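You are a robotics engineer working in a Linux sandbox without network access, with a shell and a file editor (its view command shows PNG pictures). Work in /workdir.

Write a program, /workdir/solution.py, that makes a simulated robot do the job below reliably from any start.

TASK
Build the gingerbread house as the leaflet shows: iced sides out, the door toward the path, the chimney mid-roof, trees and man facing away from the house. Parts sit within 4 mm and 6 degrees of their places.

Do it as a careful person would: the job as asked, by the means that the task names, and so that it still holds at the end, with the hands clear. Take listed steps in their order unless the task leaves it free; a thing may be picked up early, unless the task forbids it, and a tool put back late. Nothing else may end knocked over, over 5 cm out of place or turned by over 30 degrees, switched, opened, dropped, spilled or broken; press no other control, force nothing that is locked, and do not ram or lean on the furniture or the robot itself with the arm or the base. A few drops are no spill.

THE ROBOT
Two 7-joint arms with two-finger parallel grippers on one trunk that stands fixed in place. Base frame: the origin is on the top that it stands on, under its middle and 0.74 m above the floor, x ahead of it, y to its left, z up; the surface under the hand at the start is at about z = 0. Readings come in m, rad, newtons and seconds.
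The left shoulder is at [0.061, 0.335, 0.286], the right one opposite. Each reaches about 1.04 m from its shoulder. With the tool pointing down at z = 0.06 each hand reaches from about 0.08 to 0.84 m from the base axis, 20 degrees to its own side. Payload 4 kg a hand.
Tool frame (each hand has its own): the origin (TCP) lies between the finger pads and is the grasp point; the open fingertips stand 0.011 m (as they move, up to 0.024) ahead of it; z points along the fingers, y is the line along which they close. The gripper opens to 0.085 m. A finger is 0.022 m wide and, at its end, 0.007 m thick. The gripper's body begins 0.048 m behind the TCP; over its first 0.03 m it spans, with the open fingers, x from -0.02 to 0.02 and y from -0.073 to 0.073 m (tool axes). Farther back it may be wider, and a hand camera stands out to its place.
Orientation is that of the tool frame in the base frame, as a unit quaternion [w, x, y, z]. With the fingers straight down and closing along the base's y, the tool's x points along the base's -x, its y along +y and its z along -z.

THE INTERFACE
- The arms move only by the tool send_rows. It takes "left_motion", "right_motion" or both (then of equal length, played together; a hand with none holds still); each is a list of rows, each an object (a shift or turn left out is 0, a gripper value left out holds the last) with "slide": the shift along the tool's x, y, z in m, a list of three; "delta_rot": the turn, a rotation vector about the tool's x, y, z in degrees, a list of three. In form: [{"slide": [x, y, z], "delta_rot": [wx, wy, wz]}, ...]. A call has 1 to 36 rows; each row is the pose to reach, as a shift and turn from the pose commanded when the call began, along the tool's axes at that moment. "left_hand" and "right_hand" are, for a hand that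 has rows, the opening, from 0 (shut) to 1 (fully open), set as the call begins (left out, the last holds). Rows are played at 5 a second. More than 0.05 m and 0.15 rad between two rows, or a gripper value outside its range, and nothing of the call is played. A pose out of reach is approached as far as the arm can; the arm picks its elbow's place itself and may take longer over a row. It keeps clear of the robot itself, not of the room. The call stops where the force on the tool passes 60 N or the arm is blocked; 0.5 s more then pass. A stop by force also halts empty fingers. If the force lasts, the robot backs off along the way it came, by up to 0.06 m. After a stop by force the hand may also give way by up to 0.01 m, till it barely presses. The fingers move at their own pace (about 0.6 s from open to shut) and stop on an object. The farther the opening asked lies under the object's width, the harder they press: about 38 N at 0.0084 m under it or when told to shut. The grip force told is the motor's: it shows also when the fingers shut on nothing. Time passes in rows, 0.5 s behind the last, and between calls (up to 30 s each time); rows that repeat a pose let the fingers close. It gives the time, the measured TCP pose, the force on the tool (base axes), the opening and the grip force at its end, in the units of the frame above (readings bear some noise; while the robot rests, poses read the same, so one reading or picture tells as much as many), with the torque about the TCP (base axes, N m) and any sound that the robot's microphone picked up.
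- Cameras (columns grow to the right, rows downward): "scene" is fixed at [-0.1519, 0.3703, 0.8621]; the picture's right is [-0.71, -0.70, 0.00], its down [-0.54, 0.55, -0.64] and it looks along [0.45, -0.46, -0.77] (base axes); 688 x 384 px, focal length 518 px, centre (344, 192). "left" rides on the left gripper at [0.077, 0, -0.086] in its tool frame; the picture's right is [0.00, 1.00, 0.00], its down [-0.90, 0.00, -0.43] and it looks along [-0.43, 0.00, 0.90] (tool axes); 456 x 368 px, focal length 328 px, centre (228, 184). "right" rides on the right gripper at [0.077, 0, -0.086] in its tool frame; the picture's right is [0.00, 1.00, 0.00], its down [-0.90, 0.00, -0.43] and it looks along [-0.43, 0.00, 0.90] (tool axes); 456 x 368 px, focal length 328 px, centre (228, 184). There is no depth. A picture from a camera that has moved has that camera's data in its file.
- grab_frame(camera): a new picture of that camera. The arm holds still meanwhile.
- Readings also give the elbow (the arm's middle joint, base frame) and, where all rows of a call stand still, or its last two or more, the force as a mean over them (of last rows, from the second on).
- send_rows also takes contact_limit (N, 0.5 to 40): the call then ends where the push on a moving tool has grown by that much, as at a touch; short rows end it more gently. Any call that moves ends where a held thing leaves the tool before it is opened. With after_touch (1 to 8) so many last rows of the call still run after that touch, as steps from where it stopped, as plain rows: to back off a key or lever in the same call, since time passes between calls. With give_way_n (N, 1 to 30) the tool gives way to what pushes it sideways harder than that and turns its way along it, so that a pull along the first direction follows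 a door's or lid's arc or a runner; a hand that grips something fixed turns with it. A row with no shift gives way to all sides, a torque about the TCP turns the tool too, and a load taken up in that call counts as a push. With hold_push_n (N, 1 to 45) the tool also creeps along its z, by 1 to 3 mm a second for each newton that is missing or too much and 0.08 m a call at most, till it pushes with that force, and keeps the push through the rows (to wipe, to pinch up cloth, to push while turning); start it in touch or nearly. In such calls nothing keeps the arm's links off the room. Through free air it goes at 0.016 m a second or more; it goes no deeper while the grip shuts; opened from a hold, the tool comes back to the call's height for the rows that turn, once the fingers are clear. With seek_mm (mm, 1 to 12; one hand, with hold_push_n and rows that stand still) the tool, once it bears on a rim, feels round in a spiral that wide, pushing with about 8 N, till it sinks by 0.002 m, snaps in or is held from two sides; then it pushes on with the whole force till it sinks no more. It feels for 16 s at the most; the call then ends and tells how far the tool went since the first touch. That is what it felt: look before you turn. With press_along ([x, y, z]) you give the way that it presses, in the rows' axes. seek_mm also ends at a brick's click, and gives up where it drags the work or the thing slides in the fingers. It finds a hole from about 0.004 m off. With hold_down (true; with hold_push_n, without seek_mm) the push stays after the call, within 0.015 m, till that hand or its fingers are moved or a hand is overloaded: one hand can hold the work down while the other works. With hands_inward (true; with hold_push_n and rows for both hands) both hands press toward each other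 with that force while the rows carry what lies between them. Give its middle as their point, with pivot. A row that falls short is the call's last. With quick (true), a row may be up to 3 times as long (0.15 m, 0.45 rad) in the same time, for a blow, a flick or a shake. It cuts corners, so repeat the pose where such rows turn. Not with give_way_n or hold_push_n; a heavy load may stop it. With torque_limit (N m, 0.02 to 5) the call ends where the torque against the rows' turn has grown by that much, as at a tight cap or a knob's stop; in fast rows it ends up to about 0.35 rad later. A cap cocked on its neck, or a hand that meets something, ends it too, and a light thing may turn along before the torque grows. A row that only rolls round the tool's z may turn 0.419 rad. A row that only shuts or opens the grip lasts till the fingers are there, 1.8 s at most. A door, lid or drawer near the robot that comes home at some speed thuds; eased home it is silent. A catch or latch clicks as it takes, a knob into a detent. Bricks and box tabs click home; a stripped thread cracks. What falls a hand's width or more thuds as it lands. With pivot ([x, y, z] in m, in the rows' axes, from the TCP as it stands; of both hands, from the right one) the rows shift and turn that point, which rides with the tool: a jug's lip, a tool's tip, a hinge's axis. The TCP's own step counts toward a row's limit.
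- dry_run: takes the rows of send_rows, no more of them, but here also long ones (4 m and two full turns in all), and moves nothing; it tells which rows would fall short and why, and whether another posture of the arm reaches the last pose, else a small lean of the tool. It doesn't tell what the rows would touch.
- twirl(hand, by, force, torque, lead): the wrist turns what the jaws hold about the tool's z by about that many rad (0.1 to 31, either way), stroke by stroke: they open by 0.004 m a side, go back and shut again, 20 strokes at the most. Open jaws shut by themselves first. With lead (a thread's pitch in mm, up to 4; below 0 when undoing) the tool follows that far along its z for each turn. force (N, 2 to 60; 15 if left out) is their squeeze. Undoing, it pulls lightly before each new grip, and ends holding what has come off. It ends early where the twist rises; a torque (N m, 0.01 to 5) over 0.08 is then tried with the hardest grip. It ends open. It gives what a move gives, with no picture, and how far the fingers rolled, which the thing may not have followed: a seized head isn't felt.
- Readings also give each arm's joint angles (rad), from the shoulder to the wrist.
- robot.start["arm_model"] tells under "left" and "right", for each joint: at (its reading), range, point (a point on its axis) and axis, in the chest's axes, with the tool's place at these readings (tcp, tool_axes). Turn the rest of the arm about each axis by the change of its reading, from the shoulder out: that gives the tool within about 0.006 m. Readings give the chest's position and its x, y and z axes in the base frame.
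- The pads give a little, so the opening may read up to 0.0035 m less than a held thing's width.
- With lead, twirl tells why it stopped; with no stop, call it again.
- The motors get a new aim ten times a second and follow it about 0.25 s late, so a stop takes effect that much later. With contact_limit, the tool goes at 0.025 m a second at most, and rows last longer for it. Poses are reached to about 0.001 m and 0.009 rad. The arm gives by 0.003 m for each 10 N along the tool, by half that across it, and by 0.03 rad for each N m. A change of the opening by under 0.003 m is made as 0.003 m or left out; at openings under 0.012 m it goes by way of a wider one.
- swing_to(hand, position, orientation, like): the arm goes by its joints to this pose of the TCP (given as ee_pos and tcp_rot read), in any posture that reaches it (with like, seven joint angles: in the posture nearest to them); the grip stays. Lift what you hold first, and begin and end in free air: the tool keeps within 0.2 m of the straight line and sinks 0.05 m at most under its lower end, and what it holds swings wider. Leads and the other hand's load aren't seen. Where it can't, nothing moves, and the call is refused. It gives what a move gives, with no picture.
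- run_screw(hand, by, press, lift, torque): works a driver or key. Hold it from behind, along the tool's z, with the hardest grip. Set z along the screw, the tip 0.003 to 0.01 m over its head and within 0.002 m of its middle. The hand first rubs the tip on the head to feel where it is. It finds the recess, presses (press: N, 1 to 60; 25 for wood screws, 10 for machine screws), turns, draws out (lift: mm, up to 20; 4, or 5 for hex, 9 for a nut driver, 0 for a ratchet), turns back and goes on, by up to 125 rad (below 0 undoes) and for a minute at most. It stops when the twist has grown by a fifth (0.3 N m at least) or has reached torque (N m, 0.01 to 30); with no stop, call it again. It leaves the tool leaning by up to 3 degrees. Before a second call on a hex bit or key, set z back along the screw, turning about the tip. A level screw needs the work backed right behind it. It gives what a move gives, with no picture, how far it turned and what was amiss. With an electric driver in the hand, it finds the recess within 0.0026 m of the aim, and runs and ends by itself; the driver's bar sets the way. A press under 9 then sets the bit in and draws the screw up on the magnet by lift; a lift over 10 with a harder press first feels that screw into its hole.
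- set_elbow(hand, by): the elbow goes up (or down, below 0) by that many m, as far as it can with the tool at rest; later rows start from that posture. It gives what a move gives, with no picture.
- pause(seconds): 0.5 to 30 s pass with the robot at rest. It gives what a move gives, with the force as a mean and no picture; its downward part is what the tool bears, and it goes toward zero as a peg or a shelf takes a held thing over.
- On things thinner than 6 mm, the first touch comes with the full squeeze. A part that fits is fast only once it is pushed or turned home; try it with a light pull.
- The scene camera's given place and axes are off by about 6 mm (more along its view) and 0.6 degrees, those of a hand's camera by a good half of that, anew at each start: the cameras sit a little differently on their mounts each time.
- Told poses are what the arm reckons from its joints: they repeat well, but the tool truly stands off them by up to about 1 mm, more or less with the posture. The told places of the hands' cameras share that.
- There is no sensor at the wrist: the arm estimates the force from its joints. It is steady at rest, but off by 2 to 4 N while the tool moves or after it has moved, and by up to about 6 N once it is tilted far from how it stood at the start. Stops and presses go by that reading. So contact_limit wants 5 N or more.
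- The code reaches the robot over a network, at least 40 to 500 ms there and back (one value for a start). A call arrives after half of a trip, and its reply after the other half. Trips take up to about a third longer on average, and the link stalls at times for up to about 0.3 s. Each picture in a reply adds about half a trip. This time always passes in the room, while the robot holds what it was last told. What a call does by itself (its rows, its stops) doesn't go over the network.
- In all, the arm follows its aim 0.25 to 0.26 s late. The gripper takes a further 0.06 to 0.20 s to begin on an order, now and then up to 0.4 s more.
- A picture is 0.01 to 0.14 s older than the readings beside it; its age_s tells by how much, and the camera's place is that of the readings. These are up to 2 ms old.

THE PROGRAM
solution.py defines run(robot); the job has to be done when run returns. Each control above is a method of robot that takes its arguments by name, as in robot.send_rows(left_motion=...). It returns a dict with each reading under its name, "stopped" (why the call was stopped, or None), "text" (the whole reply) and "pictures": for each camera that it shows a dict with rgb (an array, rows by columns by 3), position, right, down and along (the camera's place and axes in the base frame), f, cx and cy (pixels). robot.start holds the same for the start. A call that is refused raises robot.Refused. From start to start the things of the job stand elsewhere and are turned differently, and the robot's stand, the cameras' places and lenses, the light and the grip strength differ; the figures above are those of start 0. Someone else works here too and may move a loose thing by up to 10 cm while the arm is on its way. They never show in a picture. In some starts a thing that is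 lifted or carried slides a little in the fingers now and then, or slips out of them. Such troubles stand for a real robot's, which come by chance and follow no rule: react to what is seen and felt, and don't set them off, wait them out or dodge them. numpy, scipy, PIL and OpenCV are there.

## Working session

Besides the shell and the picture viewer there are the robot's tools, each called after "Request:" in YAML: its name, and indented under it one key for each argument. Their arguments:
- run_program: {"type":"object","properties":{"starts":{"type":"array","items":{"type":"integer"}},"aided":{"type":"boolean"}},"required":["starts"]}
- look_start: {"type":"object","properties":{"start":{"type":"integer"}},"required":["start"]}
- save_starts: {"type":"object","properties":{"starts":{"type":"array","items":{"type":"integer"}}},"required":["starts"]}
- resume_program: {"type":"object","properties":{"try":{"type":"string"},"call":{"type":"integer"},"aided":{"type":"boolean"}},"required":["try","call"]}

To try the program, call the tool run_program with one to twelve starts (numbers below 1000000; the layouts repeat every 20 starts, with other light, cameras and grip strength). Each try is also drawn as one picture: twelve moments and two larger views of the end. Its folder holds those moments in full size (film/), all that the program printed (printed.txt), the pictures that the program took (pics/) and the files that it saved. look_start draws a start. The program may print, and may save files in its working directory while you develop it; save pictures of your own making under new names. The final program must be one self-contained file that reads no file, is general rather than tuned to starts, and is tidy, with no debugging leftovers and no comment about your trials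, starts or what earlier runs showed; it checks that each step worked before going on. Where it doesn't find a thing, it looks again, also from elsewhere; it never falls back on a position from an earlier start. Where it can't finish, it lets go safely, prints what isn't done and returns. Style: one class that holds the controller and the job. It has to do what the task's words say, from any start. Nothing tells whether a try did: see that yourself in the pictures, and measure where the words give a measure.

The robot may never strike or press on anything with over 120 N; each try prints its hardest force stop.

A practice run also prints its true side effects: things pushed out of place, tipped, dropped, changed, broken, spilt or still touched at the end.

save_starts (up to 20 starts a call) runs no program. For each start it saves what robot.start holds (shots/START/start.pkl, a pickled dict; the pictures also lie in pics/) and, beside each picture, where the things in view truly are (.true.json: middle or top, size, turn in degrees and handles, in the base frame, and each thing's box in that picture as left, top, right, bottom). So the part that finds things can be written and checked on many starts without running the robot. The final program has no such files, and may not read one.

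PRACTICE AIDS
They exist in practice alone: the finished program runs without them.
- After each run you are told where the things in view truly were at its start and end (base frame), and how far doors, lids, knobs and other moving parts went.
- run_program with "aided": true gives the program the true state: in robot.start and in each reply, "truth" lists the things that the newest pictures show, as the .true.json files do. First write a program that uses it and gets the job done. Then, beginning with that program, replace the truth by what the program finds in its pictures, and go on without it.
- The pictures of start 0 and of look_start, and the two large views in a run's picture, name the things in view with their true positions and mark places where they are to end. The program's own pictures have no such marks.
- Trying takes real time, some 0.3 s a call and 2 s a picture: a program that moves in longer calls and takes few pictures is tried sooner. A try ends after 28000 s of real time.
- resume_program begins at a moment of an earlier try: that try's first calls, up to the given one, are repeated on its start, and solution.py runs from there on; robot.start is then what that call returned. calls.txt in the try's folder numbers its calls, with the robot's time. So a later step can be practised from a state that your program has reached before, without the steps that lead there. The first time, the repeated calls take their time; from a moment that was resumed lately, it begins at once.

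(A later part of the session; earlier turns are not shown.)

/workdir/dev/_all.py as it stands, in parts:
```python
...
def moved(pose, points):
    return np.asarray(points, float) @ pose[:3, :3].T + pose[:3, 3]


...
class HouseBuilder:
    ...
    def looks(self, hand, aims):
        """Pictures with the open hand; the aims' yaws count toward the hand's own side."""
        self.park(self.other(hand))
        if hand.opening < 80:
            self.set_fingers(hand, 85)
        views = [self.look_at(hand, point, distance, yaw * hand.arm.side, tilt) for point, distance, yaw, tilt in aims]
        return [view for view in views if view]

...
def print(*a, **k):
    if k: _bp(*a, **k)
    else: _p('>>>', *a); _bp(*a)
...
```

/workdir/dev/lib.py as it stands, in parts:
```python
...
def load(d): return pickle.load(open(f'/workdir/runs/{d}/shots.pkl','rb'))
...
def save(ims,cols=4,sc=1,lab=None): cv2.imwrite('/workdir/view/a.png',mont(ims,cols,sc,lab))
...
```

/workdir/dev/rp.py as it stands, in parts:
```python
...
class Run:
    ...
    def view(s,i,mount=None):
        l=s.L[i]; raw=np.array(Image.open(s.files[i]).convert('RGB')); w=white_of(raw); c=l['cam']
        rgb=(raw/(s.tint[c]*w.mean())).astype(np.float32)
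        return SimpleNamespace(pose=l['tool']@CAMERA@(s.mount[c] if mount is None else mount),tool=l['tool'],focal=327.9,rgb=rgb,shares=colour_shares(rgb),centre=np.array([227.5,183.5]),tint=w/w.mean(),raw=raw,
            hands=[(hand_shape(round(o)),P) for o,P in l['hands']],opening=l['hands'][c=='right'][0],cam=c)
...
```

Request:
run_program:
  starts: [100,101,103,105,106,107]
  aided: true

```text
start 100: the program ran to its end; ended at 897 s after 423 calls; force stops 0; side effects: none; picture: runs/019_start100/film.png
truly, at the start (base frame, m): cake board middle [0.309, 0.02, 0.022], turned -91.0 degrees; gingerbread wall middle [0.224, 0.212, 0.044], turned -91.0 degrees; gingerbread wall middle [0.284, 0.21, 0.044], turned -91.0 degrees; gingerbread door gable middle [0.349, 0.214, 0.062], turned -91.0 degrees; gingerbread window gable middle [0.419, 0.212, 0.062], turned -91.0 degrees; gingerbread roof middle [0.309, -0.17, 0.023], turned -91.0 degrees; gingerbread roof middle [0.409, -0.173, 0.023], turned -91.0 degrees; gingerbread tree middle [0.231, -0.124, 0.045], turned -91.0 degrees; gingerbread man middle [0.23, -0.191, 0.042], turned -91.0 degrees; gingerbread tree middle [0.228, -0.258, 0.045], turned -91.0 degrees; leaflet middle [0.598, -0.169, 0.133], turned -88.0 degrees; yellow t-shirt middle [0.624, 0.186, 0.035], its own corners (two of the hem, then the upper outer ends) [[0.648, 0.126, 0.001], [0.601, 0.177, 0.001], [0.635, 0.292, 0.001], [0.663, 0.21, 0.001]], the middle of its top edge [0.645, 0.202, 0.077], 17% lying open; parts board middle [0.314, 0.02, 0.011], turned -91.0 degrees
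truly, at the end (base frame, m): cake board middle [0.309, 0.019, 0.022], turned -91.0 degrees; gingerbread wall middle [0.341, 0.056, 0.054], turned 178.0 degrees; gingerbread wall middle [0.339, -0.02, 0.054], turned -2.0 degrees; gingerbread door gable middle [0.3, 0.019, 0.072], turned -91.0 degrees; gingerbread window gable middle [0.38, 0.017, 0.072], turned 89.0 degrees; gingerbread roof middle [0.341, 0.054, 0.107], turned 178.0 degrees; gingerbread roof middle [0.34, -0.017, 0.107], turned -2.0 degrees; gingerbread chimney middle [0.341, 0.018, 0.138], turned 88.0 degrees; gingerbread tree middle [0.26, 0.092, 0.055], turned -91.0 degrees; gingerbread man middle [0.226, -0.009, 0.052], turned -92.0 degrees; gingerbread tree middle [0.256, -0.051, 0.055], turned -92.0 degrees
Looking again: the wall slipped out of the right hand.
Looking again: the window gable slipped out of the left hand.
Looking again: the tree slipped out of the left hand.
The gingerbread house is built.

start 101: the program ran to its end; ended at 678 s after 328 calls; force stops 0; side effects: none; picture: runs/019_start101/film.png
truly, at the start (base frame, m): cake board middle [0.299, 0.028, 0.022], turned -93.0 degrees; gingerbread wall middle [0.22, 0.223, 0.044], turned -93.0 degrees; gingerbread wall middle [0.28, 0.219, 0.044], turned -93.0 degrees; gingerbread door gable middle [0.345, 0.22, 0.062], turned -93.0 degrees; gingerbread window gable middle [0.415, 0.216, 0.062], turned -93.0 degrees; gingerbread roof middle [0.282, -0.151, 0.023], turned 107.0 degrees; gingerbread roof middle [0.392, -0.168, 0.023], turned -93.0 degrees; gingerbread chimney middle [0.398, -0.294, 0.033], turned 57.0 degrees; gingerbread tree middle [0.216, -0.112, 0.045], turned -93.0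 degrees; gingerbread man middle [0.212, -0.179, 0.042], turned -93.0 degrees; gingerbread tree middle [0.208, -0.247, 0.045], turned -93.0 degrees; leaflet middle [0.602, -0.139, 0.133], turned -92.0 degrees; yellow t-shirt middle [0.624, 0.186, 0.035], its own corners (two of the hem, then the upper outer ends) [[0.648, 0.126, 0.001], [0.601, 0.177, 0.001], [0.635, 0.292, 0.001], [0.663, 0.21, 0.001]], the middle of its top edge [0.645, 0.202, 0.077], 17% lying open; parts board middle [0.304, 0.028, 0.011], turned -93.0 degrees
truly, at the end (base frame, m): cake board middle [0.299, 0.028, 0.022], turned -93.0 degrees; gingerbread wall middle [0.327, -0.011, 0.054], turned -4.0 degrees; gingerbread wall middle [0.31, 0.218, 0.025], turned -93.0 degrees; gingerbread door gable middle [0.346, 0.22, 0.062], turned -93.0 degrees; gingerbread window gable middle [0.415, 0.216, 0.062], turned -93.0 degrees; gingerbread roof middle [0.282, -0.151, 0.023], turned 107.0 degrees; gingerbread tree middle [0.252, 0.104, 0.055], turned -93.0 degrees; gingerbread man middle [0.195, -0.132, 0.021], turned -119.0 degrees
Looking again: the wall slipped out of the right hand.
Looking again: there is no way to take hold of the wall.
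Looking again: there is no way to take hold of the wall.
Looking again: there is no way to take hold of the wall.
Looking again: there is no way to take hold of the wall.
Looking again: there is no way to take hold of the wall.
Looking again: the man slipped out of the left hand.
Looking again: there is no way to take hold of the man.
Not in place: wall, door gable, window gable, roof, roof, chimney, man.

start 103: the program ran to its end; ended at 923 s after 433 calls; force stops 0; side effects: none; picture: runs/019_start103/film.png
truly, at the start (base frame, m): cake board middle [0.326, 0.035, 0.022], turned -91.0 degrees; gingerbread wall middle [0.241, 0.227, 0.044], turned -91.0 degrees; gingerbread wall middle [0.301, 0.225, 0.044], turned -91.0 degrees; gingerbread door gable middle [0.366, 0.229, 0.062], turned -91.0 degrees; gingerbread window gable middle [0.436, 0.227, 0.062], turned -91.0 degrees; gingerbread roof middle [0.325, -0.155, 0.023], turned -91.0 degrees; gingerbread roof middle [0.425, -0.158, 0.023], turned -91.0 degrees; gingerbread chimney middle [0.308, -0.272, 0.033], turned -1.0 degrees; gingerbread tree middle [0.248, -0.108, 0.045], turned -91.0 degrees; gingerbread man middle [0.246, -0.175, 0.042], turned -91.0 degrees; gingerbread tree middle [0.244, -0.243, 0.045], turned -91.0 degrees; leaflet middle [0.6, -0.175, 0.133], turned -90.0 degrees; yellow t-shirt middle [0.624, 0.186, 0.035], its own corners (two of the hem, then the upper outer ends) [[0.648, 0.126, 0.001], [0.601, 0.177, 0.001], [0.635, 0.292, 0.001], [0.663, 0.21, 0.001]], the middle of its top edge [0.645, 0.202, 0.077], 17% lying open; parts board middle [0.331, 0.035, 0.011], turned -91.0 degrees
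truly, at the end (base frame, m): cake board middle [0.326, 0.035, 0.022], turned -91.0 degrees; gingerbread wall middle [0.355, -0.004, 0.054], turned -2.0 degrees; gingerbread wall middle [0.357, 0.072, 0.054], turned 178.0 degrees; gingerbread door gable middle [0.316, 0.035, 0.072], turned -91.0 degrees; gingerbread window gable middle [0.396, 0.033, 0.072], turned 89.0 degrees; gingerbread roof middle [0.356, 0.069, 0.106], turned 179.0 degrees; gingerbread roof middle [0.356, -0.002, 0.106], turned -2.0 degrees; gingerbread chimney middle [0.357, 0.034, 0.138], turned -92.0 degrees; gingerbread tree middle [0.277, 0.109, 0.055], turned -91.0 degrees; gingerbread man middle [0.243, 0.008, 0.052], turned -92.0 degrees; gingerbread tree middle [0.272, -0.036, 0.055], turned -92.0 degrees
Looking again: the wall slipped out of the right hand.
Looking again: the door gable slipped out of the left hand.
Looking again: the roof slipped out of the left hand.
The gingerbread house is built.

start 105: the program ran to its end; ended at 1354 s after 540 calls; force stops 0; side effects: none; picture: runs/019_start105/film.png
truly, at the start (base frame, m): cake board middle [0.326, 0.006, 0.022], turned -91.0 degrees; gingerbread wall middle [0.24, 0.197, 0.044], turned -91.0 degrees; gingerbread wall middle [0.3, 0.196, 0.044], turned -91.0 degrees; gingerbread door gable middle [0.365, 0.2, 0.062], turned -91.0 degrees; gingerbread window gable middle [0.435, 0.198, 0.062], turned -91.0 degrees; gingerbread roof middle [0.326, -0.185, 0.023], turned -91.0 degrees; gingerbread roof middle [0.426, -0.187, 0.023], turned -91.0 degrees; gingerbread chimney middle [0.284, -0.305, 0.033], turned 61.0 degrees; gingerbread tree middle [0.248, -0.138, 0.045], turned -91.0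 degrees; gingerbread man middle [0.247, -0.205, 0.042], turned -91.0 degrees; gingerbread tree middle [0.246, -0.273, 0.045], turned -91.0 degrees; leaflet middle [0.6, -0.175, 0.133], turned -90.0 degrees; parts board middle [0.331, 0.005, 0.011], turned -91.0 degrees; yellow t-shirt middle [0.624, 0.186, 0.035], its own corners (two of the hem, then the upper outer ends) [[0.648, 0.126, 0.001], [0.601, 0.177, 0.001], [0.635, 0.292, 0.001], [0.663, 0.21, 0.001]], the middle of its top edge [0.645, 0.202, 0.077], 17% lying open
truly, at the end (base frame, m): cake board middle [0.327, 0.005, 0.022], turned -91.0 degrees; gingerbread wall middle [0.357, 0.043, 0.054], turned 179.0 degrees; gingerbread wall middle [0.355, -0.033, 0.054], turned -1.0 degrees; gingerbread door gable middle [0.412, 0.2, 0.025], turned -91.0 degrees; gingerbread window gable middle [0.396, 0.005, 0.072], turned 88.0 degrees; gingerbread roof middle [0.327, -0.185, 0.023], turned -91.0 degrees; gingerbread roof middle [0.427, -0.187, 0.023], turned -91.0 degrees; gingerbread chimney middle [0.284, -0.305, 0.033], turned 60.0 degrees; gingerbread tree middle [0.276, 0.078, 0.055], turned -91.0 degrees; gingerbread man middle [0.244, -0.023, 0.052], turned -91.0 degrees; gingerbread tree middle [0.273, -0.066, 0.055], turned -91.0 degrees
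Looking again: the wall is not in its place.
Looking again: the wall is not in its place.
Looking again: the door gable slipped out of the left hand.
Looking again: the door gable slipped out of the right hand.
Looking again: the door gable slipped out of the right hand.
Looking again: the door gable slipped out of the right hand.
Looking again: the door gable slipped out of the right hand.
Not in place: door gable, roof, roof, chimney.

start 106: the program ran to its end; ended at 916 s after 403 calls; force stops 0; side effects: none; picture: runs/019_start106/film.png
truly, at the start (base frame, m): cake board middle [0.319, 0.002, 0.022], turned -90.0 degrees; gingerbread wall middle [0.23, 0.192, 0.044], turned -90.0 degrees; gingerbread wall middle [0.29, 0.192, 0.044], turned -90.0 degrees; gingerbread door gable middle [0.355, 0.197, 0.062], turned -90.0 degrees; gingerbread window gable middle [0.425, 0.196, 0.062], turned -90.0 degrees; gingerbread roof middle [0.322, -0.188, 0.023], turned -90.0 degrees; gingerbread roof middle [0.422, -0.189, 0.023], turned -90.0 degrees; gingerbread chimney middle [0.438, -0.299, 0.033], turned 62.0 degrees; gingerbread tree middle [0.243, -0.143, 0.045], turned -90.0 degrees; gingerbread man middle [0.243, -0.21, 0.042], turned -90.0 degrees; gingerbread tree middle [0.242, -0.278, 0.045], turned -90.0 degrees; leaflet middle [0.595, -0.157, 0.133], turned -88.0 degrees; yellow t-shirt middle [0.624, 0.186, 0.035], its own corners (two of the hem, then the upper outer ends) [[0.648, 0.126, 0.001], [0.601, 0.177, 0.001], [0.635, 0.292, 0.001], [0.663, 0.21, 0.001]], the middle of its top edge [0.645, 0.202, 0.077], 17% lying open; parts board middle [0.324, 0.002, 0.011], turned -90.0 degrees
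truly, at the end (base frame, m): cake board middle [0.319, 0.002, 0.022], turned -90.0 degrees; gingerbread wall middle [0.349, 0.039, 0.054], turned 180.0 degrees; gingerbread door gable middle [0.309, 0.001, 0.072], turned -90.0 degrees; gingerbread window gable middle [0.329, 0.105, 0.025], turned -89.0 degrees; gingerbread roof middle [0.322, -0.188, 0.023], turned -90.0 degrees; gingerbread roof middle [0.422, -0.189, 0.023], turned -90.0 degrees; gingerbread chimney middle [0.438, -0.299, 0.033], turned 62.0 degrees; gingerbread tree middle [0.268, 0.074, 0.055], turned -91.0 degrees; gingerbread man middle [0.236, -0.028, 0.052], turned -90.0 degrees; gingerbread tree middle [0.266, -0.071, 0.055], turned -90.0 degrees
Looking again: the wall slipped out of the right hand.
Looking again: the window gable slipped out of the left hand.
Looking again: there is no way to take hold of the window gable.
Looking again: there is no way to take hold of the window gable.
Looking again: there is no way to take hold of the window gable.
Looking again: there is no way to take hold of the window gable.
Not in place: window gable, roof, roof, chimney.

start 107: the program ran to its end; ended at 3122 s after 1147 calls; force stops 0; side effects: none; picture: runs/019_start107/film.png
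truly, at the start (base frame, m): cake board middle [0.36, 0.042, 0.022], turned -6.0 degrees; gingerbread wall middle [0.228, 0.221, 0.044], turned -90.0 degrees; gingerbread wall middle [0.288, 0.221, 0.044], turned -90.0 degrees; gingerbread door gable middle [0.353, 0.227, 0.062], turned -90.0 degrees; gingerbread window gable middle [0.423, 0.227, 0.062], turned -90.0 degrees; gingerbread roof middle [0.325, -0.158, 0.023], turned -90.0 degrees; gingerbread roof middle [0.434, -0.184, 0.023], turned -92.0 degrees; gingerbread chimney middle [0.452, -0.291, 0.033], turned -177.0 degrees; gingerbread tree middle [0.245, -0.114, 0.045], turned -90.0 degrees; gingerbread man middle [0.246, -0.181, 0.042], turned -90.0 degrees; gingerbread tree middle [0.246, -0.249, 0.045], turned -90.0 degrees; leaflet middle [0.6, -0.175, 0.133], turned -90.0 degrees; yellow t-shirt middle [0.624, 0.186, 0.035], its own corners (two of the hem, then the upper outer ends) [[0.648, 0.126, 0.001], [0.601, 0.177, 0.001], [0.635, 0.292, 0.001], [0.663, 0.21, 0.001]], the middle of its top edge [0.645, 0.202, 0.077], 17% lying open; parts board middle [0.324, 0.032, 0.011], turned -90.0 degrees
truly, at the end (base frame, m): cake board middle [0.36, 0.042, 0.022], turned -6.0 degrees; gingerbread wall middle [0.402, 0.067, 0.054], turned 84.0 degrees; gingerbread wall middle [0.327, 0.075, 0.054], turned -96.0 degrees; gingerbread door gable middle [0.36, 0.032, 0.072], turned -6.0 degrees; gingerbread window gable middle [0.369, 0.111, 0.072], turned 174.0 degrees; gingerbread roof middle [0.332, -0.104, 0.029], turned -52.0 degrees; gingerbread roof middle [0.401, 0.067, 0.106], turned 84.0 degrees; gingerbread chimney middle [0.36, 0.079, 0.037], turned 29.0 degrees; gingerbread tree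 middle [0.427, -0.018, 0.055], turned -7.0 degrees; gingerbread man middle [0.382, -0.044, 0.052], turned -6.0 degrees; gingerbread tree middle [0.284, -0.002, 0.055], turned -6.0 degrees
Looking again: the wall slipped out of the right hand.
Looking again: the door gable slipped out of the left hand.
Looking again: the roof slipped out of the right hand.
Looking again: the chimney is not in its place.
Not in place: roof, chimney.
```

```bash
cd /workdir; W=160 ./lg 019_start101 'INDUCED|>>>|PLAN|part (wall|man)' | head -30; python - <<'E'
import pickle
L=pickle.load(open('runs/019_start101/looks.pkl','rb'))
print([(i,l['by'][:5],l['cam'][0],int(l['t'])) for i,l in enumerate(L)])
E
```

```text
[57.9 c31] part wall [279.6 218.8 12.4 -0.1 0.2 -93.2] ERR [-0.3 -0.3 -0.4] yaw -93.2/-93.0 tilt 0
[57.9 c31] part wall [219.9 222.4 12.1 0.4 0.4 -93.2] ERR [-0.1 -0.9 -0.7] yaw -93.2/-93.0 tilt 0
[57.9 c31] part man [211.6 -180.3 12.1 0. 0.4 -93.5] ERR [-0.2 -1.5 0.1] yaw -93.5/-93.0 tilt 0
[57.9 c31] PLAN wall [279.6 218.8 12.4 -0.1 0.2 -93.2] right grasp [0. 0. 53.9 0. 180. 0.] w 5.8 cost 0.20/0.61 
[104.0 c41] INDUCED DROP wall [276.5 218.4 59.8 -3.3 3.3 -93.]
[105.5 c42] >>> Looking again: the wall slipped out of the right hand.
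[155.7 c70] part wall [278.5 218. 26.2 -69.5 71.9 -70.4] ERR [-0.4 -1.2 0.4] yaw -92.2/-93.0 tilt 90
[155.7 c70] part wall [219.9 222.5 11.4 0.5 0.3 -92.9] ERR [-0.2 -0.8 -1.4] yaw -92.9/-93.0 tilt 0
[155.7 c70] part man [211.7 -180.6 11.8 0. 0.3 -93.9] ERR [-0.2 -1.7 -0.2] yaw -93.9/-93.0 tilt 0
[155.7 c70] PLAN wall [219.9 222.5 11.4 0.5 0.3 -92.9] right grasp [0. 0. 46.9 0. 180. 0.] w 5.8 cost 0.00/40.31 
[217.8 c97] >>> Looking again: there is no way to take hold of the wall.
[274.5 c126] part wall [278.4 218.1 25.8 -69.1 71.5 -70.7] ERR [-0.5 -1.2 0.3] yaw -92.3/-93.0 tilt 90
[274.5 c126] part wall [326.5 -12.6 21.7 0. -0.2 -3.7] ERR [-0.6 -0.6 -1.1] yaw -3.7/-4.0 tilt 0
[274.5 c126] part man [211.7 -180.7 12. -0.3 -0. -93.8] ERR [-0.2 -1.6 0.] yaw -93.8/-93.0 tilt 0
[274.5 c126] >>> Looking again: there is no way to take hold of the wall.
[331.1 c153] part wall [278.5 218. 26. -69.3 71.8 -70.4] ERR [-0.4 -1.2 0.3] yaw -92.2/-93.0 tilt 90
[331.1 c153] part wall [326.6 -12.4 21.8 0.3 -0.3 -3.7] ERR [-0.5 -0.6 -1.] yaw -3.7/-4.0 tilt 0
[331.1 c153] part man [211.5 -180.3 11.9 0. 0.4 -93.4] ERR [-0.4 -1.5 -0.1] yaw -93.4/-93.0 tilt 0
[331.1 c153] >>> Looking again: there is no way to take hold of the wall.
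[388.5 c180] part wall [278.4 218.2 25.6 -69.3 71.9 -70.4] ERR [-0.4 -1. -0.2] yaw -92.2/-93.0 tilt 90
[388.5 c180] part wall [326.5 -12.4 21.7 0.2 -0.2 -3.7] ERR [-0.6 -0.5 -1.1] yaw -3.7/-4.0 tilt 0
[388.5 c180] part man [211.6 -180.1 12. -0. 0.6 -93.5] ERR [-0.2 -1.3 -0.] yaw -93.5/-93.0 tilt 0
[388.5 c180] >>> Looking again: there is no way to take hold of the wall.
[445.9 c207] part wall [278.5 217.7 25.8 -69. 71.8 -70.4] ERR [-0.3 -1.5 0.2] yaw -92.2/-93.0 tilt 90
[445.9 c207] part wall [326.6 -12.8 22.2 0.1 -0.3 -3.6] ERR [-0.5 -0.8 -0.6] yaw -3.6/-4.0 tilt 0
[445.9 c207] part man [211.2 -180.3 11.7 -0.3 0.8 -94.] ERR [-0.5 -1.4 -0.3] yaw -94.0/-93.0 tilt 0
[445.9 c207] >>> Looking again: there is no way to take hold of the wall.
[501.6 c234] part wall [278.4 218.1 25.7 -69.2 71.9 -70.5] ERR [-0.4 -1.2 0.] yaw -92.3/-93.0 tilt 90
[501.6 c234] part wall [326.6 -12.6 21.6 0. -0.2 -3.7] ERR [-0.5 -0.6 -1.2] yaw -3.7/-4.0 tilt 0
[501.6 c234] part man [211.2 -180.3 12.2 -0.3 0.9 -93.9] ERR [-0.4 -1.5 0.2] yaw -93.9/-93.0 tilt 0
[(0, 'look_', 'l', 9), (1, 'look_', 'l', 11), (2, 'look_', 'l', 15), (3, 'look_', 'l', 22), (4, 'look_', 'l', 25), (5, 'look_', 'l', 27), (6, 'look_', 'l', 30), (7, 'look_', 'r', 37), (8, 'look_', 'r', 41), (9, 'look_', 'r', 48), (10, 'look_', 'r', 51), (11, 'look_', 'r', 54), (12, 'look_', 'r', 57), (13, 'close', 'r', 94), (14, 'grip', 'r', 100), (15, 'look_', 'r', 109), (16, 'look_', 'r', 113), (17, 'look_', 'r', 120), (18, 'look_', 'r', 123), (19, 'look_', 'r', 126), (20, 'look_', 'r', 129), (21, 'look_', 'l', 136), (22, 'look_', 'l', 139), (23, 'look_', 'l', 147), (24, 'look_', 'l', 149), (25, 'look_', 'l', 152), (26, 'look_', 'l', 155), (27, 'close', 'r', 183), (28, 'grip', 'r', 189), (29, 'pick', 'r', 191), (30, 'line_', 'r', 196), (31, 'line_',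 'r', 198), (32, 'seat', 'r', 203), (33, 'check', 'r', 207), (34, 'look_', 'r', 217), (35, 'look_', 'r', 227), (36, 'look_', 'r', 231), (37, 'look_', 'r', 238), (38, 'look_', 'r', 241), (39, 'look_', 'r', 244), (40, 'look_', 'r', 247), (41, 'look_', 'l', 254), (42, 'look_', 'l', 258), (43, 'look_', 'l', 265), (44, 'look_', 'l', 268), (45, 'look_', 'l', 271), (46, 'look_', 'l', 274), (47, 'look_', 'l', 283), (48, 'look_', 'l', 287), (49, 'look_', 'l', 294), (50, 'look_', 'l', 297), (51, 'look_', 'l', 300), (52, 'look_', 'l', 303), (53, 'look_', 'r', 310), (54, 'look_', 'r', 314), (55, 'look_', 'r', 321), (56, 'look_', 'r', 324), (57, 'look_', 'r', 327), (58, 'look_', 'r', 331), (59, 'look_', 'r', 340), (60, 'look_', 'r', 344), (61, 'look_', 'r', 352), (62, 'look_', 'r', 355), (63, 'look_', 'r', 358), (64, 'look_', 'r', 361), (65, 'look_', 'l', 368), (66, 'look_', 'l', 371), (67, 'look_', 'l', 379), (68, 'look_', 'l', 382), (69, 'look_', 'l', 385), (70, 'look_', 'l', 388), (71, 'look_', 'l', 397), (72, 'look_', 'l', 401), (73, 'look_', 'l', 408), (74, 'look_', 'l', 411), (75, 'look_', 'l', 414), (76, 'look_', 'l', 418), (77, 'look_', 'r', 425), (78, 'look_', 'r', 429), (79, 'look_', 'r', 436), (80, 'look_', 'r', 439), (81, 'look_', 'r', 443), (82, 'look_', 'r', 445), (83, 'look_', 'r', 454), (84, 'look_', 'r', 458), (85, 'look_', 'r', 465), (86, 'look_', 'r', 468), (87, 'look_', 'r', 472), (88, 'look_', 'r', 474), (89, 'look_', 'l', 481), (90, 'look_', 'l', 485), (91, 'look_', 'l', 492), (92, 'look_', 'l', 495), (93, 'look_', 'l', 498), (94, 'look_', 'l', 501), (95, 'close', 'r', 518), (96, 'grip', 'r', 524), (97, 'pick', 'r', 527), (98, 'line_', 'r', 530), (99, 'line_', 'r', 532), (100, 'seat', 'r', 536), (101, 'check', 'r', 540), (102, 'look_', 'r', 544), (103, 'close',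 'l', 562), (104, 'grip', 'l', 567), (105, 'pick', 'l', 570), (106, 'line_', 'l', 574), (107, 'line_', 'l', 576), (108, 'seat', 'l', 580), (109, 'check', 'l', 584), (110, 'look_', 'l', 588), (111, 'close', 'l', 595), (112, 'grip', 'l', 601), (113, 'look_', 'l', 612), (114, 'look_', 'l', 616), (115, 'look_', 'l', 623), (116, 'look_', 'l', 626), (117, 'look_', 'l', 630), (118, 'look_', 'l', 633), (119, 'look_', 'r', 642), (120, 'look_', 'r', 645), (121, 'look_', 'r', 653), (122, 'look_', 'r', 656), (123, 'look_', 'r', 659), (124, 'look_', 'r', 662)]
```

View /workdir/runs/019_start101/film.png

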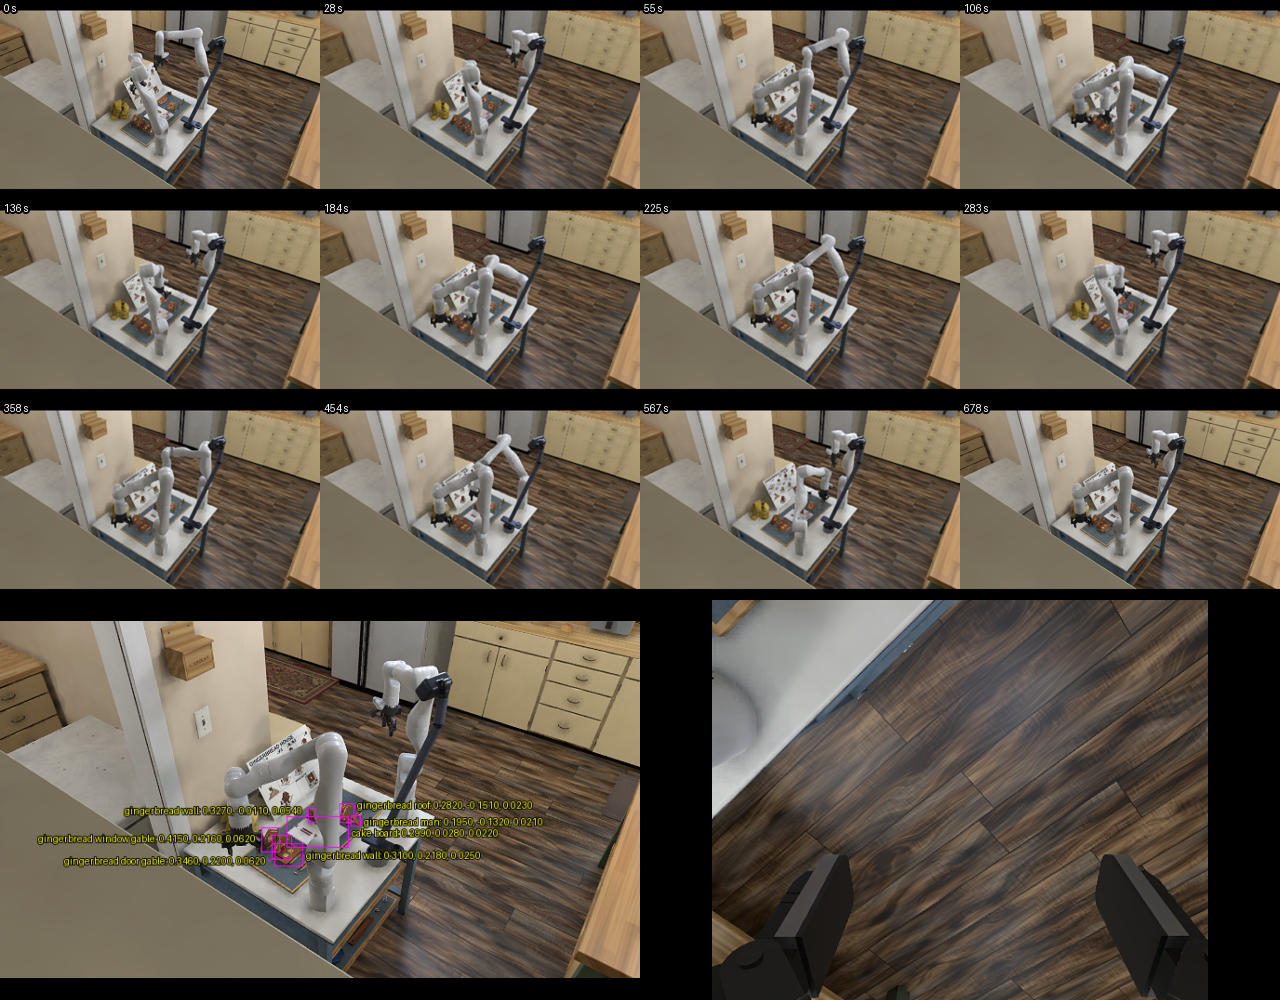

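```bash
cd /workdir && cat > dev/near.py <<'E'
"""near RUN:t0:x,y,z ... crops of the looks after time t0 that see the point best"""
from dev.rp import *
ims=[];lab=[]
for a in sys.argv[1:]:
    r,t0,p,*n=a.split(':'); R=Run(r); p=np.array(eval(p),float); n=int(n[0]) if n else 3
    c=[]
    for i,l in enumerate(R.L):
        if not float(t0)<l['t']<float(t0)+75: continue
        q=moved(inv(l['pose']),p); px=q[:2]/q[2]*327.9+(227.5,183.5)
        if q[2]>0 and 50<px[0]<406 and 40<px[1]<250: c.append((q[2],i,px))
    for d,i,px in sorted(c,key=lambda x:x[0])[:n]:
        im=bgr(R.view(i)); h=int(95*327.9/d); im=cv2.copyMakeBorder(im,300,300,300,300,0); x,y=np.int_(px)+300
        ims.append(cv2.resize(im[y-h:y+h,x-h:x+h],(330,330),interpolation=cv2.INTER_CUBIC)); lab.append(f'{r[-3:]} L{i}')
save(ims,min(len(ims),5) if len(ims)!=6 else 3,1,lab)
E
for s in 105 106 107; do echo == $s; W=150 ./lg 019_start$s 'INDUCED|>>>|HAND|PLAN' | uniq | head -24; done
```

```text
== 105
[72.8 c31] PLAN wall [300.1 194.8 11.8 -0.2 -0.1 -91.1] right grasp [0. 0. 53.9 0. 180. 0.] w 5.8 cost 0.20/0.60 
[157.7 c56] >>> Looking again: the wall is not in its place.
[228.4 c85] PLAN wall [349.9 -33.5 26.7 -0. 4.5 -1.3] right grasp [0. 0. 46.9 0. 180. 0.] w 5.8 cost 0.00/0.40 
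[292.7 c114] >>> Looking again: the wall is not in its place.
[362.9 c143] PLAN wall [351. -34.1 26.2 -0. 4.6 -1.4] right grasp [0. 0. 46.9 180. 0. 0.] w 5.8 cost 0.00/0.40 
[415.0 c167] PLAN wall [240.2 196.4 11.5 -0.1 -0. -91.1] right grasp [0. 0. 46.9 0. 180. 0.] w 5.8 cost 0.00/0.20 
[415.0 c168] PLAN wall [240.2 196.4 11.5 -0.1 -0. -91.1] right grasp [0. 0. 46.9 180. 0. 0.] w 5.8 cost 0.00/0.25 
[469.6 c193] PLAN door gable [365.3 198.3 11.5 -0. -0.1 -91.2] left grasp [0. 0. 83.8 0. 180. 0.] w 5.8 cost 0.00/0.10 
[500.5 c205] INDUCED DROP door gable [355.6 198.6 69.7 -5.7 5.6 -91.2]
[502.3 c206] >>> Looking again: the door gable slipped out of the left hand.
[575.0 c236] PLAN door gable [362.2 198.7 18.5 -41.2 42.4 -83.8] right grasp [49. -15.2 33.8 0. 127.3 127.3] w 67.6 cost 5.48/13.80 two
[617.0 c246] >>> Looking again: the door gable slipped out of the right hand.
[683.1 c274] PLAN door gable [362.3 199.5 18.5 -41.3 42.6 -83.8] right grasp [49. -15.2 33.8 -90. -0. -0.] w 67.6 cost 5.48/14.04 two
[719.7 c286] >>> Looking again: the door gable slipped out of the right hand.
[791.4 c315] PLAN door gable [362.5 199.6 18.5 -41.1 42.8 -83.4] right grasp [-49. -15.2 33.8 0. 127.3 127.3] w 67.6 cost 5.48/15.64 two
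[826.2 c327] >>> Looking again: the door gable slipped out of the right hand.
[892.3 c355] PLAN door gable [362.7 198.1 18.8 -41.2 42.6 -83.8] right grasp [49. -15.2 33.8 0. 127.3 127.3] w 67.6 cost 5.48/15.22 two
[927.4 c367] >>> Looking again: the door gable slipped out of the right hand.
[994.0 c395] PLAN window gable [435.7 196.8 11.9 -8.9 8.8 -91.] left grasp [0. 0. 97.8 180. 0. 0.] w 5.8 cost 0.82/0.82 
[1062.0 c421] PLAN tree [249.7 -138.8 11. 0.4 -0.9 -91.1] left grasp [0. 0. 49.8 180. 0. 0.] w 5.8 cost 0.00/0.41 
[1110.5 c444] PLAN tree [246.9 -273.4 10.8 -0.2 -0.1 -92.1] left grasp [0. 0. 49.8 180. 0. 0.] w 5.8 cost 0.00/0.20 
[1110.5 c445] PLAN tree [246.9 -273.4 10.8 -0.2 -0.1 -92.1] left grasp [0. 0. 49.8 0. 180. 0.] w 5.8 cost 0.00/0.25 
[1110.5 c446] PLAN tree [246.9 -273.4 10.8 -0.2 -0.1 -92.1] left grasp [-6. 0. 54.9 0. 165. 0.] w 5.8 cost 0.58/0.91 
[1110.5 c447] PLAN tree [246.9 -273.4 10.8 -0.2 -0.1 -92.1] left grasp [-6. 0. 54.9 178.5 0. 23.5] w 5.8 cost 0.58/0.91 
== 106
[67.8 c31] PLAN wall [290.7 191.3 12. -0. 0. -90.3] right grasp [0. 0. 53.9 0. 180. 0.] w 5.8 cost 0.20/0.60 
[117.3 c41] INDUCED DROP wall [291. 192. 42.4 -0.5 0. -90.1]
[119.2 c42] >>> Looking again: the wall slipped out of the right hand.
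[179.5 c70] PLAN wall [290. 191. 11.8 -0.1 0.2 -90.] left grasp [5.1 0. 50.2 178.5 0. -23.5] w 5.8 cost 0.38/0.79 
[228.7 c93] PLAN wall [230.5 192.3 11.4 0.1 0.2 -90.2] right grasp [0. 0. 46.9 0. 180. 0.] w 5.8 cost 0.00/0.30 
[278.6 c118] PLAN door gable [355.8 195.5 11.7 0.1 -0.2 -90.1] left grasp [0. 0. 83.8 180. 0. 0.] w 5.8 cost 0.00/0.11 
[329.4 c143] PLAN window gable [425.9 195. 11.6 0.4 -0.3 -90.2] left grasp [0. 0. 83.8 0. 180. 0.] w 5.8 cost 0.00/0.00 
[329.4 c144] PLAN window gable [425.9 195. 11.6 0.4 -0.3 -90.2] left grasp [0. 0. 83.8 180. 0. 0.] w 5.8 cost 0.00/0.00 
[354.2 c156] INDUCED DROP window gable [385.3 104.1 51.3 6.6 -5. -76.9]
[355.8 c157] >>> Looking again: the window gable slipped out of the left hand.
[417.4 c186] >>> Looking again: there is no way to take hold of the window gable.
[488.6 c213] >>> Looking again: there is no way to take hold of the window gable.
[552.5 c240] >>> Looking again: there is no way to take hold of the window gable.
[618.5 c267] >>> Looking again: there is no way to take hold of the window gable.
[683.8 c294] PLAN tree [243.7 -143.6 10.8 0. -0.5 -89.9] right grasp [-4.1 0. 48.1 0. 165. 0.] w 5.8 cost 0.38/0.97 
[729.5 c317] PLAN tree [242.8 -278. 9.9 -0. 0.2 -90.7] left grasp [0. 0. 56.8 180. 0. 0.] w 5.8 cost 0.20/0.53 
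[781.2 c343] PLAN man [242.8 -210.5 11.1 -0.5 0.9 -90.5] left grasp [0. 0. 44.5 180. 0. 0.] w 5.8 cost 0.00/0.20 
[915.6 c403] >>> Not in place: window gable, roof, roof, chimney.
== 107
[63.7 c31] PLAN wall [227.7 221.2 11.3 0.1 0.7 -89.7] right grasp [0. 0. 46.9 0. 180. 0.] w 5.8 cost 0.00/0.60 
[111.2 c41] INDUCED DROP wall [223.7 220. 56.6 -4.7 4.6 -89.3]
[112.7 c42] >>> Looking again: the wall slipped out of the right hand.
[168.4 c70] PLAN wall [228.6 221.6 12.1 7.8 -7.3 -89.5] right grasp [5.1 0. 50.2 -0. -165. -0.] w 5.8 cost 0.38/1.19 
[226.5 c97] PLAN wall [288. 221.4 11.9 0.1 0. -89.7] right grasp [0. 0. 53.9 0. 180. 0.] w 5.8 cost 0.20/0.40 
[263.9 c120] PLAN door gable [352.8 226.5 11.5 -0.1 -0. -89.8] left grasp [0. 0. 83.8 0. 180. 0.] w 5.8 cost 0.00/0.18 
[291.4 c133] INDUCED DROP door gable [342.9 227. 52.5 -5.5 5.8 -89.5]
[293.2 c134] >>> Looking again: the door gable slipped out of the left hand.
[358.4 c164] PLAN door gable [352.3 226. 11.5 -7.6 7.4 -89.6] left grasp [0. 0. 83.8 180. 0. 0.] w 5.8 cost 0.00/0.10 
[409.9 c189] PLAN window gable [422.6 226.9 11.4 -0.2 -0. -89.7] left grasp [0. 0. 83.8 0. 180. 0.] w 5.8 cost 0.00/0.00 
[458.0 c214] PLAN roof [397.6 -183.6 15.7 -68.9 70.9 -71.8] left grasp [0. -14. 36. 0. 127.3 127.3] w 71.4 cost 4.50/6.60 
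[524.6 c238] PLAN roof [288.5 -159.7 15.3 -69.8 68.7 -69.4] right grasp [0. -28.8 34. 0. 127.3 127.3] w 18.6 cost 0.00/0.39 
[549.0 c250] INDUCED DROP roof [304.8 -125.5 49. -89.1 43.1 -38.8]
[550.7 c251] >>> Looking again: the roof slipped out of the right hand.
[605.7 c279] PLAN roof [420.6 64.1 77. -40.6 -36.1 77.6] right grasp [-21. -14. 36. 0. 127.3 127.3] w 71.4 cost 4.92/6.46 
[616.6 c281] PLAN roof [420.6 64.1 77. -40.6 -36.1 77.6] right grasp [-21. -14. 36. -90. -0. -0.] w 71.4 cost 4.92/6.46 
[616.6 c282] PLAN roof [420.6 64.1 77. -40.6 -36.1 77.6] left grasp [21. -14. 36. 0. 127.3 127.3] w 71.4 cost 4.92/7.96 
[616.6 c283] PLAN roof [420.6 64.1 77. -40.6 -36.1 77.6] left grasp [21. -14. 36. -90. -0. -0.] w 71.4 cost 4.92/7.97 
[616.6 c284] PLAN roof [420.6 64.1 77. -40.6 -36.1 77.6] left grasp [-28.2 0. 85.4 166.3 0. 68.9] w 5.8 cost 8.12/18.23 two
[616.6 c285] PLAN roof [420.6 64.1 77. -40.6 -36.1 77.6] left grasp [-28.2 0. 85.4 0. 135. 0.] w 5.8 cost 8.12/18.25 two
[678.9 c296] HAND OVER left
[748.5 c326] PLAN chimney [452.1 -291.4 12.7 0.6 -0.2 2.7] right grasp [0. 0. 43.2 0. 180. 0.] w 23.8 cost 0.00/0.19 
[792.7 c350] >>> Looking again: the chimney is not in its place.
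[965.1 c406] PLAN roof [306.5 78.1 76.7 -37.3 41.8 -89.3] right grasp [-21. -14. 36. 0. 127.3 127.3] w 71.4 cost 4.92/6.45 
```

```bash
cd /workdir && python -m dev.near 019_start101:106:310,218,25:2 019_start101:610:195,-132,21:2 019_start105:503:390,200,45:2 019_start106:356:329,105,25:2 019_start107:551:332,-104,29:2; W=170 ./lg 019_start105 'held|miss|STOP|close|finger' | head -24; W=170 ./lg 019_start107 'part roof|done' | sed -n 10,18p
```

```text
[112.2 c36] close wall [301.4 196. 12. 0. -0. -91.3] ERR [1.4 0. -0.8] yaw -91.3/-91.0 tilt 0
[119.0 c38] fingers right ask 4.5 w 5.5 F 5.4
[123.4 c42] held L15 wall [-0.1 0.2 -0.3 0.3 0.1 0.1] [0. 0. 0.] sup 0.93 0.93 w 5.5 ERR [1.1 0.2 -0.4] yaw -91.4/-91.0 tilt 0
[129.4 c44] held L16 wall [0.4 -0.2 10.7 -0.2 0.1 0.2] [0.5 11. 0.] sup 0.90 0.72 w 5.5 ERR [5.4 -0.9 -10.4] yaw -1.4/-1.0 tilt 1
[132.4 c46] held L17 wall [0.4 -0.2 10.7 -0.1 0.1 0.1] [0.5 11. 0.] sup 0.93 0.93 w 5.5 ERR [4.5 -0.5 -10.4] yaw -1.4/-1.0 tilt 0
[139.0 c49] held L18 wall [1. 0.2 1.7 0.3 4.1 0.1] [2. 2. 4.] sup 0.95 0.80 w 6.0 ERR [2.2 -0.7 -2.4] yaw -1.4/-1.0 tilt 5
[139.0 c49] miss seat 0.89 [-1.6 0.7 2.4 -0.3 3.7 -0.1]
[157.7 c56] miss check 1.63 [-3.5 0.7 4. 0.5 4.6 -0.]
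[249.0 c92] close wall [355. -32.7 22. 0. 0. -1.4] ERR [3. -0.7 -4.8] yaw -1.4/-1.0 tilt 5
[251.2 c94] close wall [355.7 -33. 22. 0. -0. -1.4] ERR [3.7 -1. -4.8] yaw -1.4/-1.0 tilt 5
[258.2 c96] fingers right ask 4.5 w 6.0 F 4.9
[262.5 c100] held L36 wall [0.2 0. -0.6 -0. 0.1 0.1] [0. 0. 0.] sup 0.75 0.75 w 6.0 ERR [2.8 -0.7 -5.1] yaw -1.1/-1.0 tilt 5
[265.2 c102] held L37 wall [0.2 0. -0.6 0. 0.1 0.1] [0. 0. 0.] sup 0.77 0.77 w 5.5 ERR [3.1 -0.3 -4.7] yaw -1.5/-1.0 tilt 5
[268.3 c104] held L38 wall [0.2 0.1 -0.6 0. 0.1 0.1] [0. 0. 0.] sup 0.75 0.75 w 5.5 ERR [3.8 -0.3 -5.1] yaw -1.5/-1.0 tilt 5
[274.3 c106] STOP touch row 12 [[-1.4, -1.5, 0.2]]
[274.3 c107] held L39 wall [0.2 -0.1 -0.6 -0.1 0.1 0.2] [0. 0. 0.] sup 0.75 0.75 w 6.0 ERR [3.9 -0.6 -5.7] yaw -1.4/-1.0 tilt 5
[274.3 c107] miss seat 0.27 [-0.1 -0.2 -0.9 -0.2 0.1 -0.1]
[292.7 c114] miss check 1.49 [-2.3 0. 4.3 0.6 4.5 -0.2]
[381.5 c149] close wall [351.3 -33.1 25.8 0.5 4.6 -1.6] ERR [0.7 -0.4 -1.1] yaw -1.5/-1.0 tilt 5
[388.5 c151] fingers right ask 4.5 w 5.5 F 4.7
[392.7 c155] held L56 wall [-0.4 0. 0.1 -0. -0.1 0.1] [0. 0. 0.] sup 0.98 0.98 w 5.5 ERR [-0.5 -1. -1.7] yaw -1.9/-2.0 tilt 5
[395.3 c157] held L57 wall [-0.4 0. 0.1 -0. -0.1 0.1] [0. 0. 0.] sup 0.98 0.98 w 5.5 ERR [-0.1 -0.9 -1.4] yaw -1.2/-1.0 tilt 0
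[398.7 c159] held L58 wall [-0.4 -0. 0.1 -0. -0.1 0.2] [0. 0. 0.] sup 0.95 0.95 w 5.5 ERR [0.1 -0.6 -1.5] yaw -1.3/-1.0 tilt 0
[404.9 c161] STOP touch row 12 [[-0.8, -0.1, -0.7]]
[605.7 c279] part roof [420.6 64.1 77. -40.7 -36.1 77.6] ERR [-1.4 -0.2 -1.6] yaw 83.3/83.0 tilt 40
[605.7 c279] part roof [420.6 64.1 77. -40.6 -36.1 77.6] ERR [-1.4 -0.2 -1.6] yaw 83.3/83.0 tilt 40
[605.7 c279] done [1, 1, 1, 1, 1, 0, 0, 0, 0, 0]
[854.0 c380] part roof [306.6 78.1 76.6 -37.3 41.7 -89.4] ERR [0.6 -0.5 -2.] yaw -96.2/-96.0 tilt 40
[854.0 c380] part roof [306.5 78.1 76.7 -37.3 41.7 -89.3] ERR [0.6 -0.5 -2.] yaw -96.2/-96.0 tilt 40
[854.0 c380] done [1, 1, 1, 1, 0, 1, 0, 0, 0, 0]
[903.9 c392] part roof [306.5 78.2 76.8 -37.4 41.8 -89.3] ERR [0.6 -0.4 -1.8] yaw -96.2/-96.0 tilt 40
[903.9 c392] part roof [306.5 78.2 76.8 -37.4 41.8 -89.3] ERR [0.6 -0.4 -1.9] yaw -96.2/-96.0 tilt 40
[903.9 c392] done [1, 1, 1, 1, 0, 1, 0, 0, 0, 0]
```

View /workdir/view/a.png

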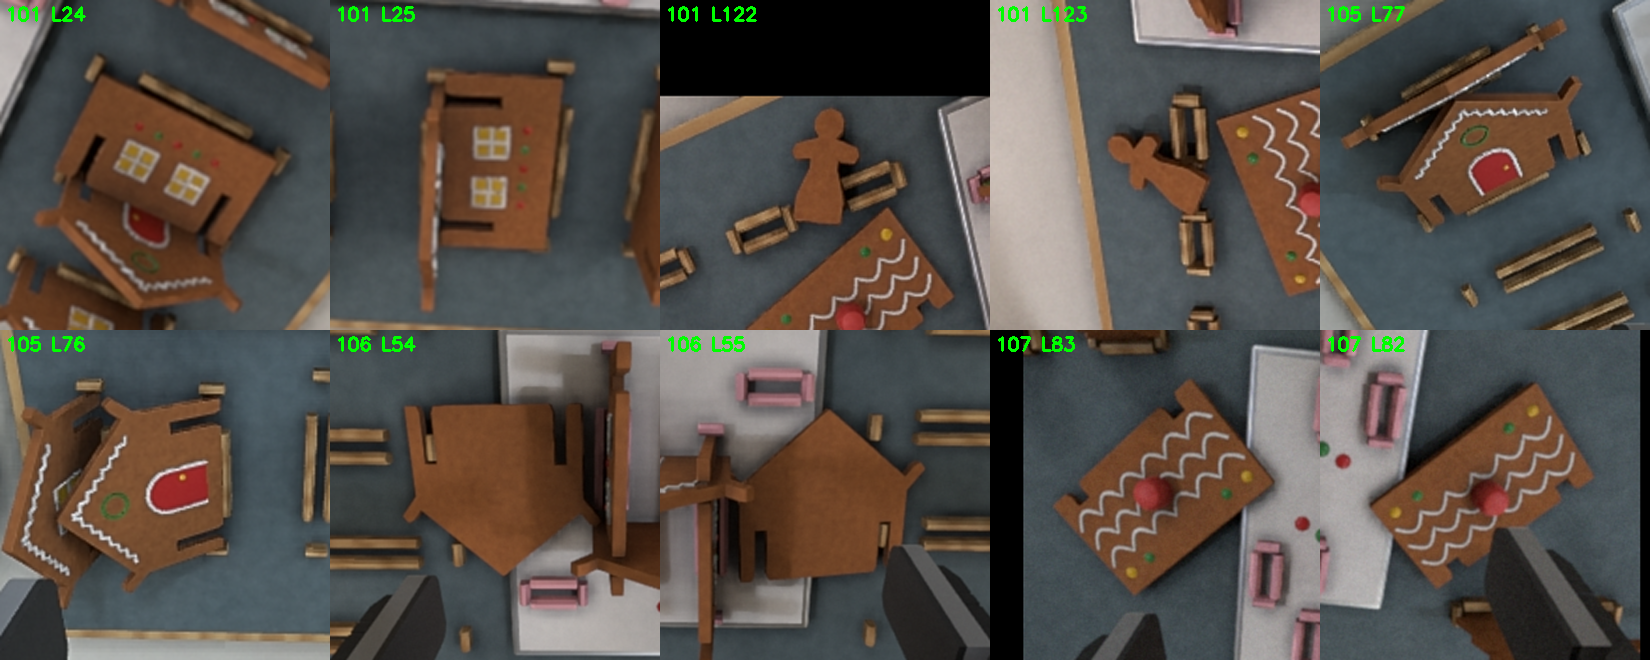

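```bash
cd /workdir && grep -l "left the tool" runs/*/log.txt runs/*/printed.txt runs/*/calls.txt 2>/dev/null | tr '\n' ' '; echo; for r in $(ls runs | grep -E '^01[0-9]'); do [ -f runs/$r/log.txt ] && W=130 ./lg $r 'left the tool' | sed "s/^/$r /"; done; W=200 ./lg 019_start105 'close|finger|STOP|held' | sed -n '/^\[60[0-9]/,/^\[93/p' | head -20; grep -il "dent\|broke" runs/*/printed.txt | head
```

```text
runs/010_start22/log.txt runs/010_start26/log.txt runs/010_start28/log.txt runs/015_start0/log.txt runs/018_start47/log.txt runs/018_start55/log.txt runs/018_start62/log.txt runs/019_start103/log.txt runs/019_start107/log.txt 
010_start22  STOP 394.2 stopped in row 4 (left hand): the held thing left the tool; the commanded pose is now the measured one [0.3 0.5 -59.9]
010_start26  STOP 310.1 stopped in row 4 (left hand): the held thing left the tool; the commanded pose is now the measured one [0.1 0.5 -61.1]
010_start28  STOP 221.7 stopped in row 14 (left hand): the held thing left the tool; the commanded pose is now the measured one [-5.2 -20.6 -0
015_start0  STOP 26.5 stopped in row 5 (left hand): the held thing left the tool; the commanded pose is now the measured one [-0.1 0. -81.4] 
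018_start47 [335.0 c135] STOP stopped in row 3 (left hand): the held thing left the tool; the commanded pose is now the measured one [[0.9, -0
018_start55 [373.3 c168] STOP stopped in row 4 (left hand): the held thing left the tool; the commanded pose is now the measured one [[-2.0, 1
018_start62 [636.6 c264] STOP stopped in row 2 (left hand): the held thing left the tool; the commanded pose is now the measured one [[-0.5, -
019_start103 [421.6 c175] STOP stopped in row 3 (right hand): the held thing left the tool; the commanded pose is now the measured one [[-1.1, 
019_start107 [1719.7 c678] STOP stopped in row 3 (right hand): the held thing left the tool; the commanded pose is now the measured one [[-0.4,
019_start107 [2297.1 c873] STOP stopped in row 3 (left hand): the held thing left the tool; the commanded pose is now the measured one [[-1.2, 
[605.7 c241] close door gable [363.5 200. 20.7 -41.7 43.6 -83.2] ERR [2.1 -0.2 0.5] yaw -91.2/-91.0 tilt 54
[613.2 c243] fingers right ask 64.8 w 68.8 F 8.6
[617.0 c246] held L85 door gable [-0. 0. 1.9 0. 0.5 0.] sup 0.05 0.06 w 65.5 ERR [2.9 -1.6 80.6] yaw -90.9/-91.0 tilt 54
[708.6 c281] close door gable [363.9 200.8 20.1 -41.6 43. -83.6] ERR [2.2 -0.2 0.3] yaw -91.2/-91.0 tilt 54
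[715.9 c283] fingers right ask 64.8 w 68.5 F 9.6
[719.7 c286] held L99 door gable [-0.2 0. 2.7 0. -0.2 0.] sup 0.03 0.16 w 64.8 ERR [2.9 0.3 82.5] yaw -91.3/-91.0 tilt 54
[815.2 c322] close door gable [364.1 200.4 19.5 -41.9 42.9 -84.] ERR [1.4 -0.6 -0.4] yaw -91.5/-91.0 tilt 54
[822.4 c324] fingers right ask 64.8 w 67.5 F 6.7
[826.2 c327] held L113 door gable [-1.8 0. 4.3 0. -0.3 0.] sup 0.04 0.19 w 65.3 ERR [3.8 -0.7 83.2] yaw -91.5/-91.0 tilt 54
[916.3 c362] close door gable [364.1 199.1 20.9 -41.9 43.5 -83.4] ERR [1.7 -0.1 0.7] yaw -91.3/-91.0 tilt 54
[923.6 c364] fingers right ask 64.8 w 68.5 F 8.0
[927.4 c367] held L127 door gable [0.1 0. 2.9 0. 0.1 0.] sup 0.06 0.05 w 65.3 ERR [3. -2.5 80.8] yaw -91.1/-91.0 tilt 54
[1010.6 c400] close window gable [435. 197.3 12.8 -8.9 9.2 -91.1] ERR [-0. -1. -0.4] yaw -91.5/-91.0 tilt 12
[1017.4 c402] fingers left ask 4.5 w 6.0 F 5.6
[1022.2 c406] held L142 window gable [0.1 0. 0.1 0.1 -0.3 0.1] [0. 0. 0.] sup 0.67 0.67 w 5.5 ERR [-0.4 -1.2 0.] yaw -91.5/-91.0 tilt 11
[1035.2 c410] held L143 window gable [0.1 0. 0.1 -0. -0.3 0.] [0. 0. 0.] sup 0.99 0.99 w 5.5 ERR [-0.2 -2.3 0.2] yaw 88.4/88.0 tilt 0
[1038.7 c412] held L144 window gable [0.1 0. 0.1 0. -0.3 0.] [0. 0. 0.] sup 0.99 0.99 w 5.5 ERR [-0.1 -1.6 -0.4] yaw 88.9/89.0 tilt 0
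[1049.4 c416] held L145 window gable [0.1 -0. 0.1 0.2 -0.3 0.] [0. 0. 0.] sup 0.93 0.93 w 5.5 ERR [-0.8 -2.1 -1.7] yaw 88.3/88.0 tilt 1
[1073.5 c426] close tree [248.2 -139. 12. 0. -0. -91.3] ERR [-0.9 -1. -0.4] yaw -91.3/-91.0 tilt 0
[1080.4 c428] fingers left ask 4.5 w 5.5 F 4.7
```

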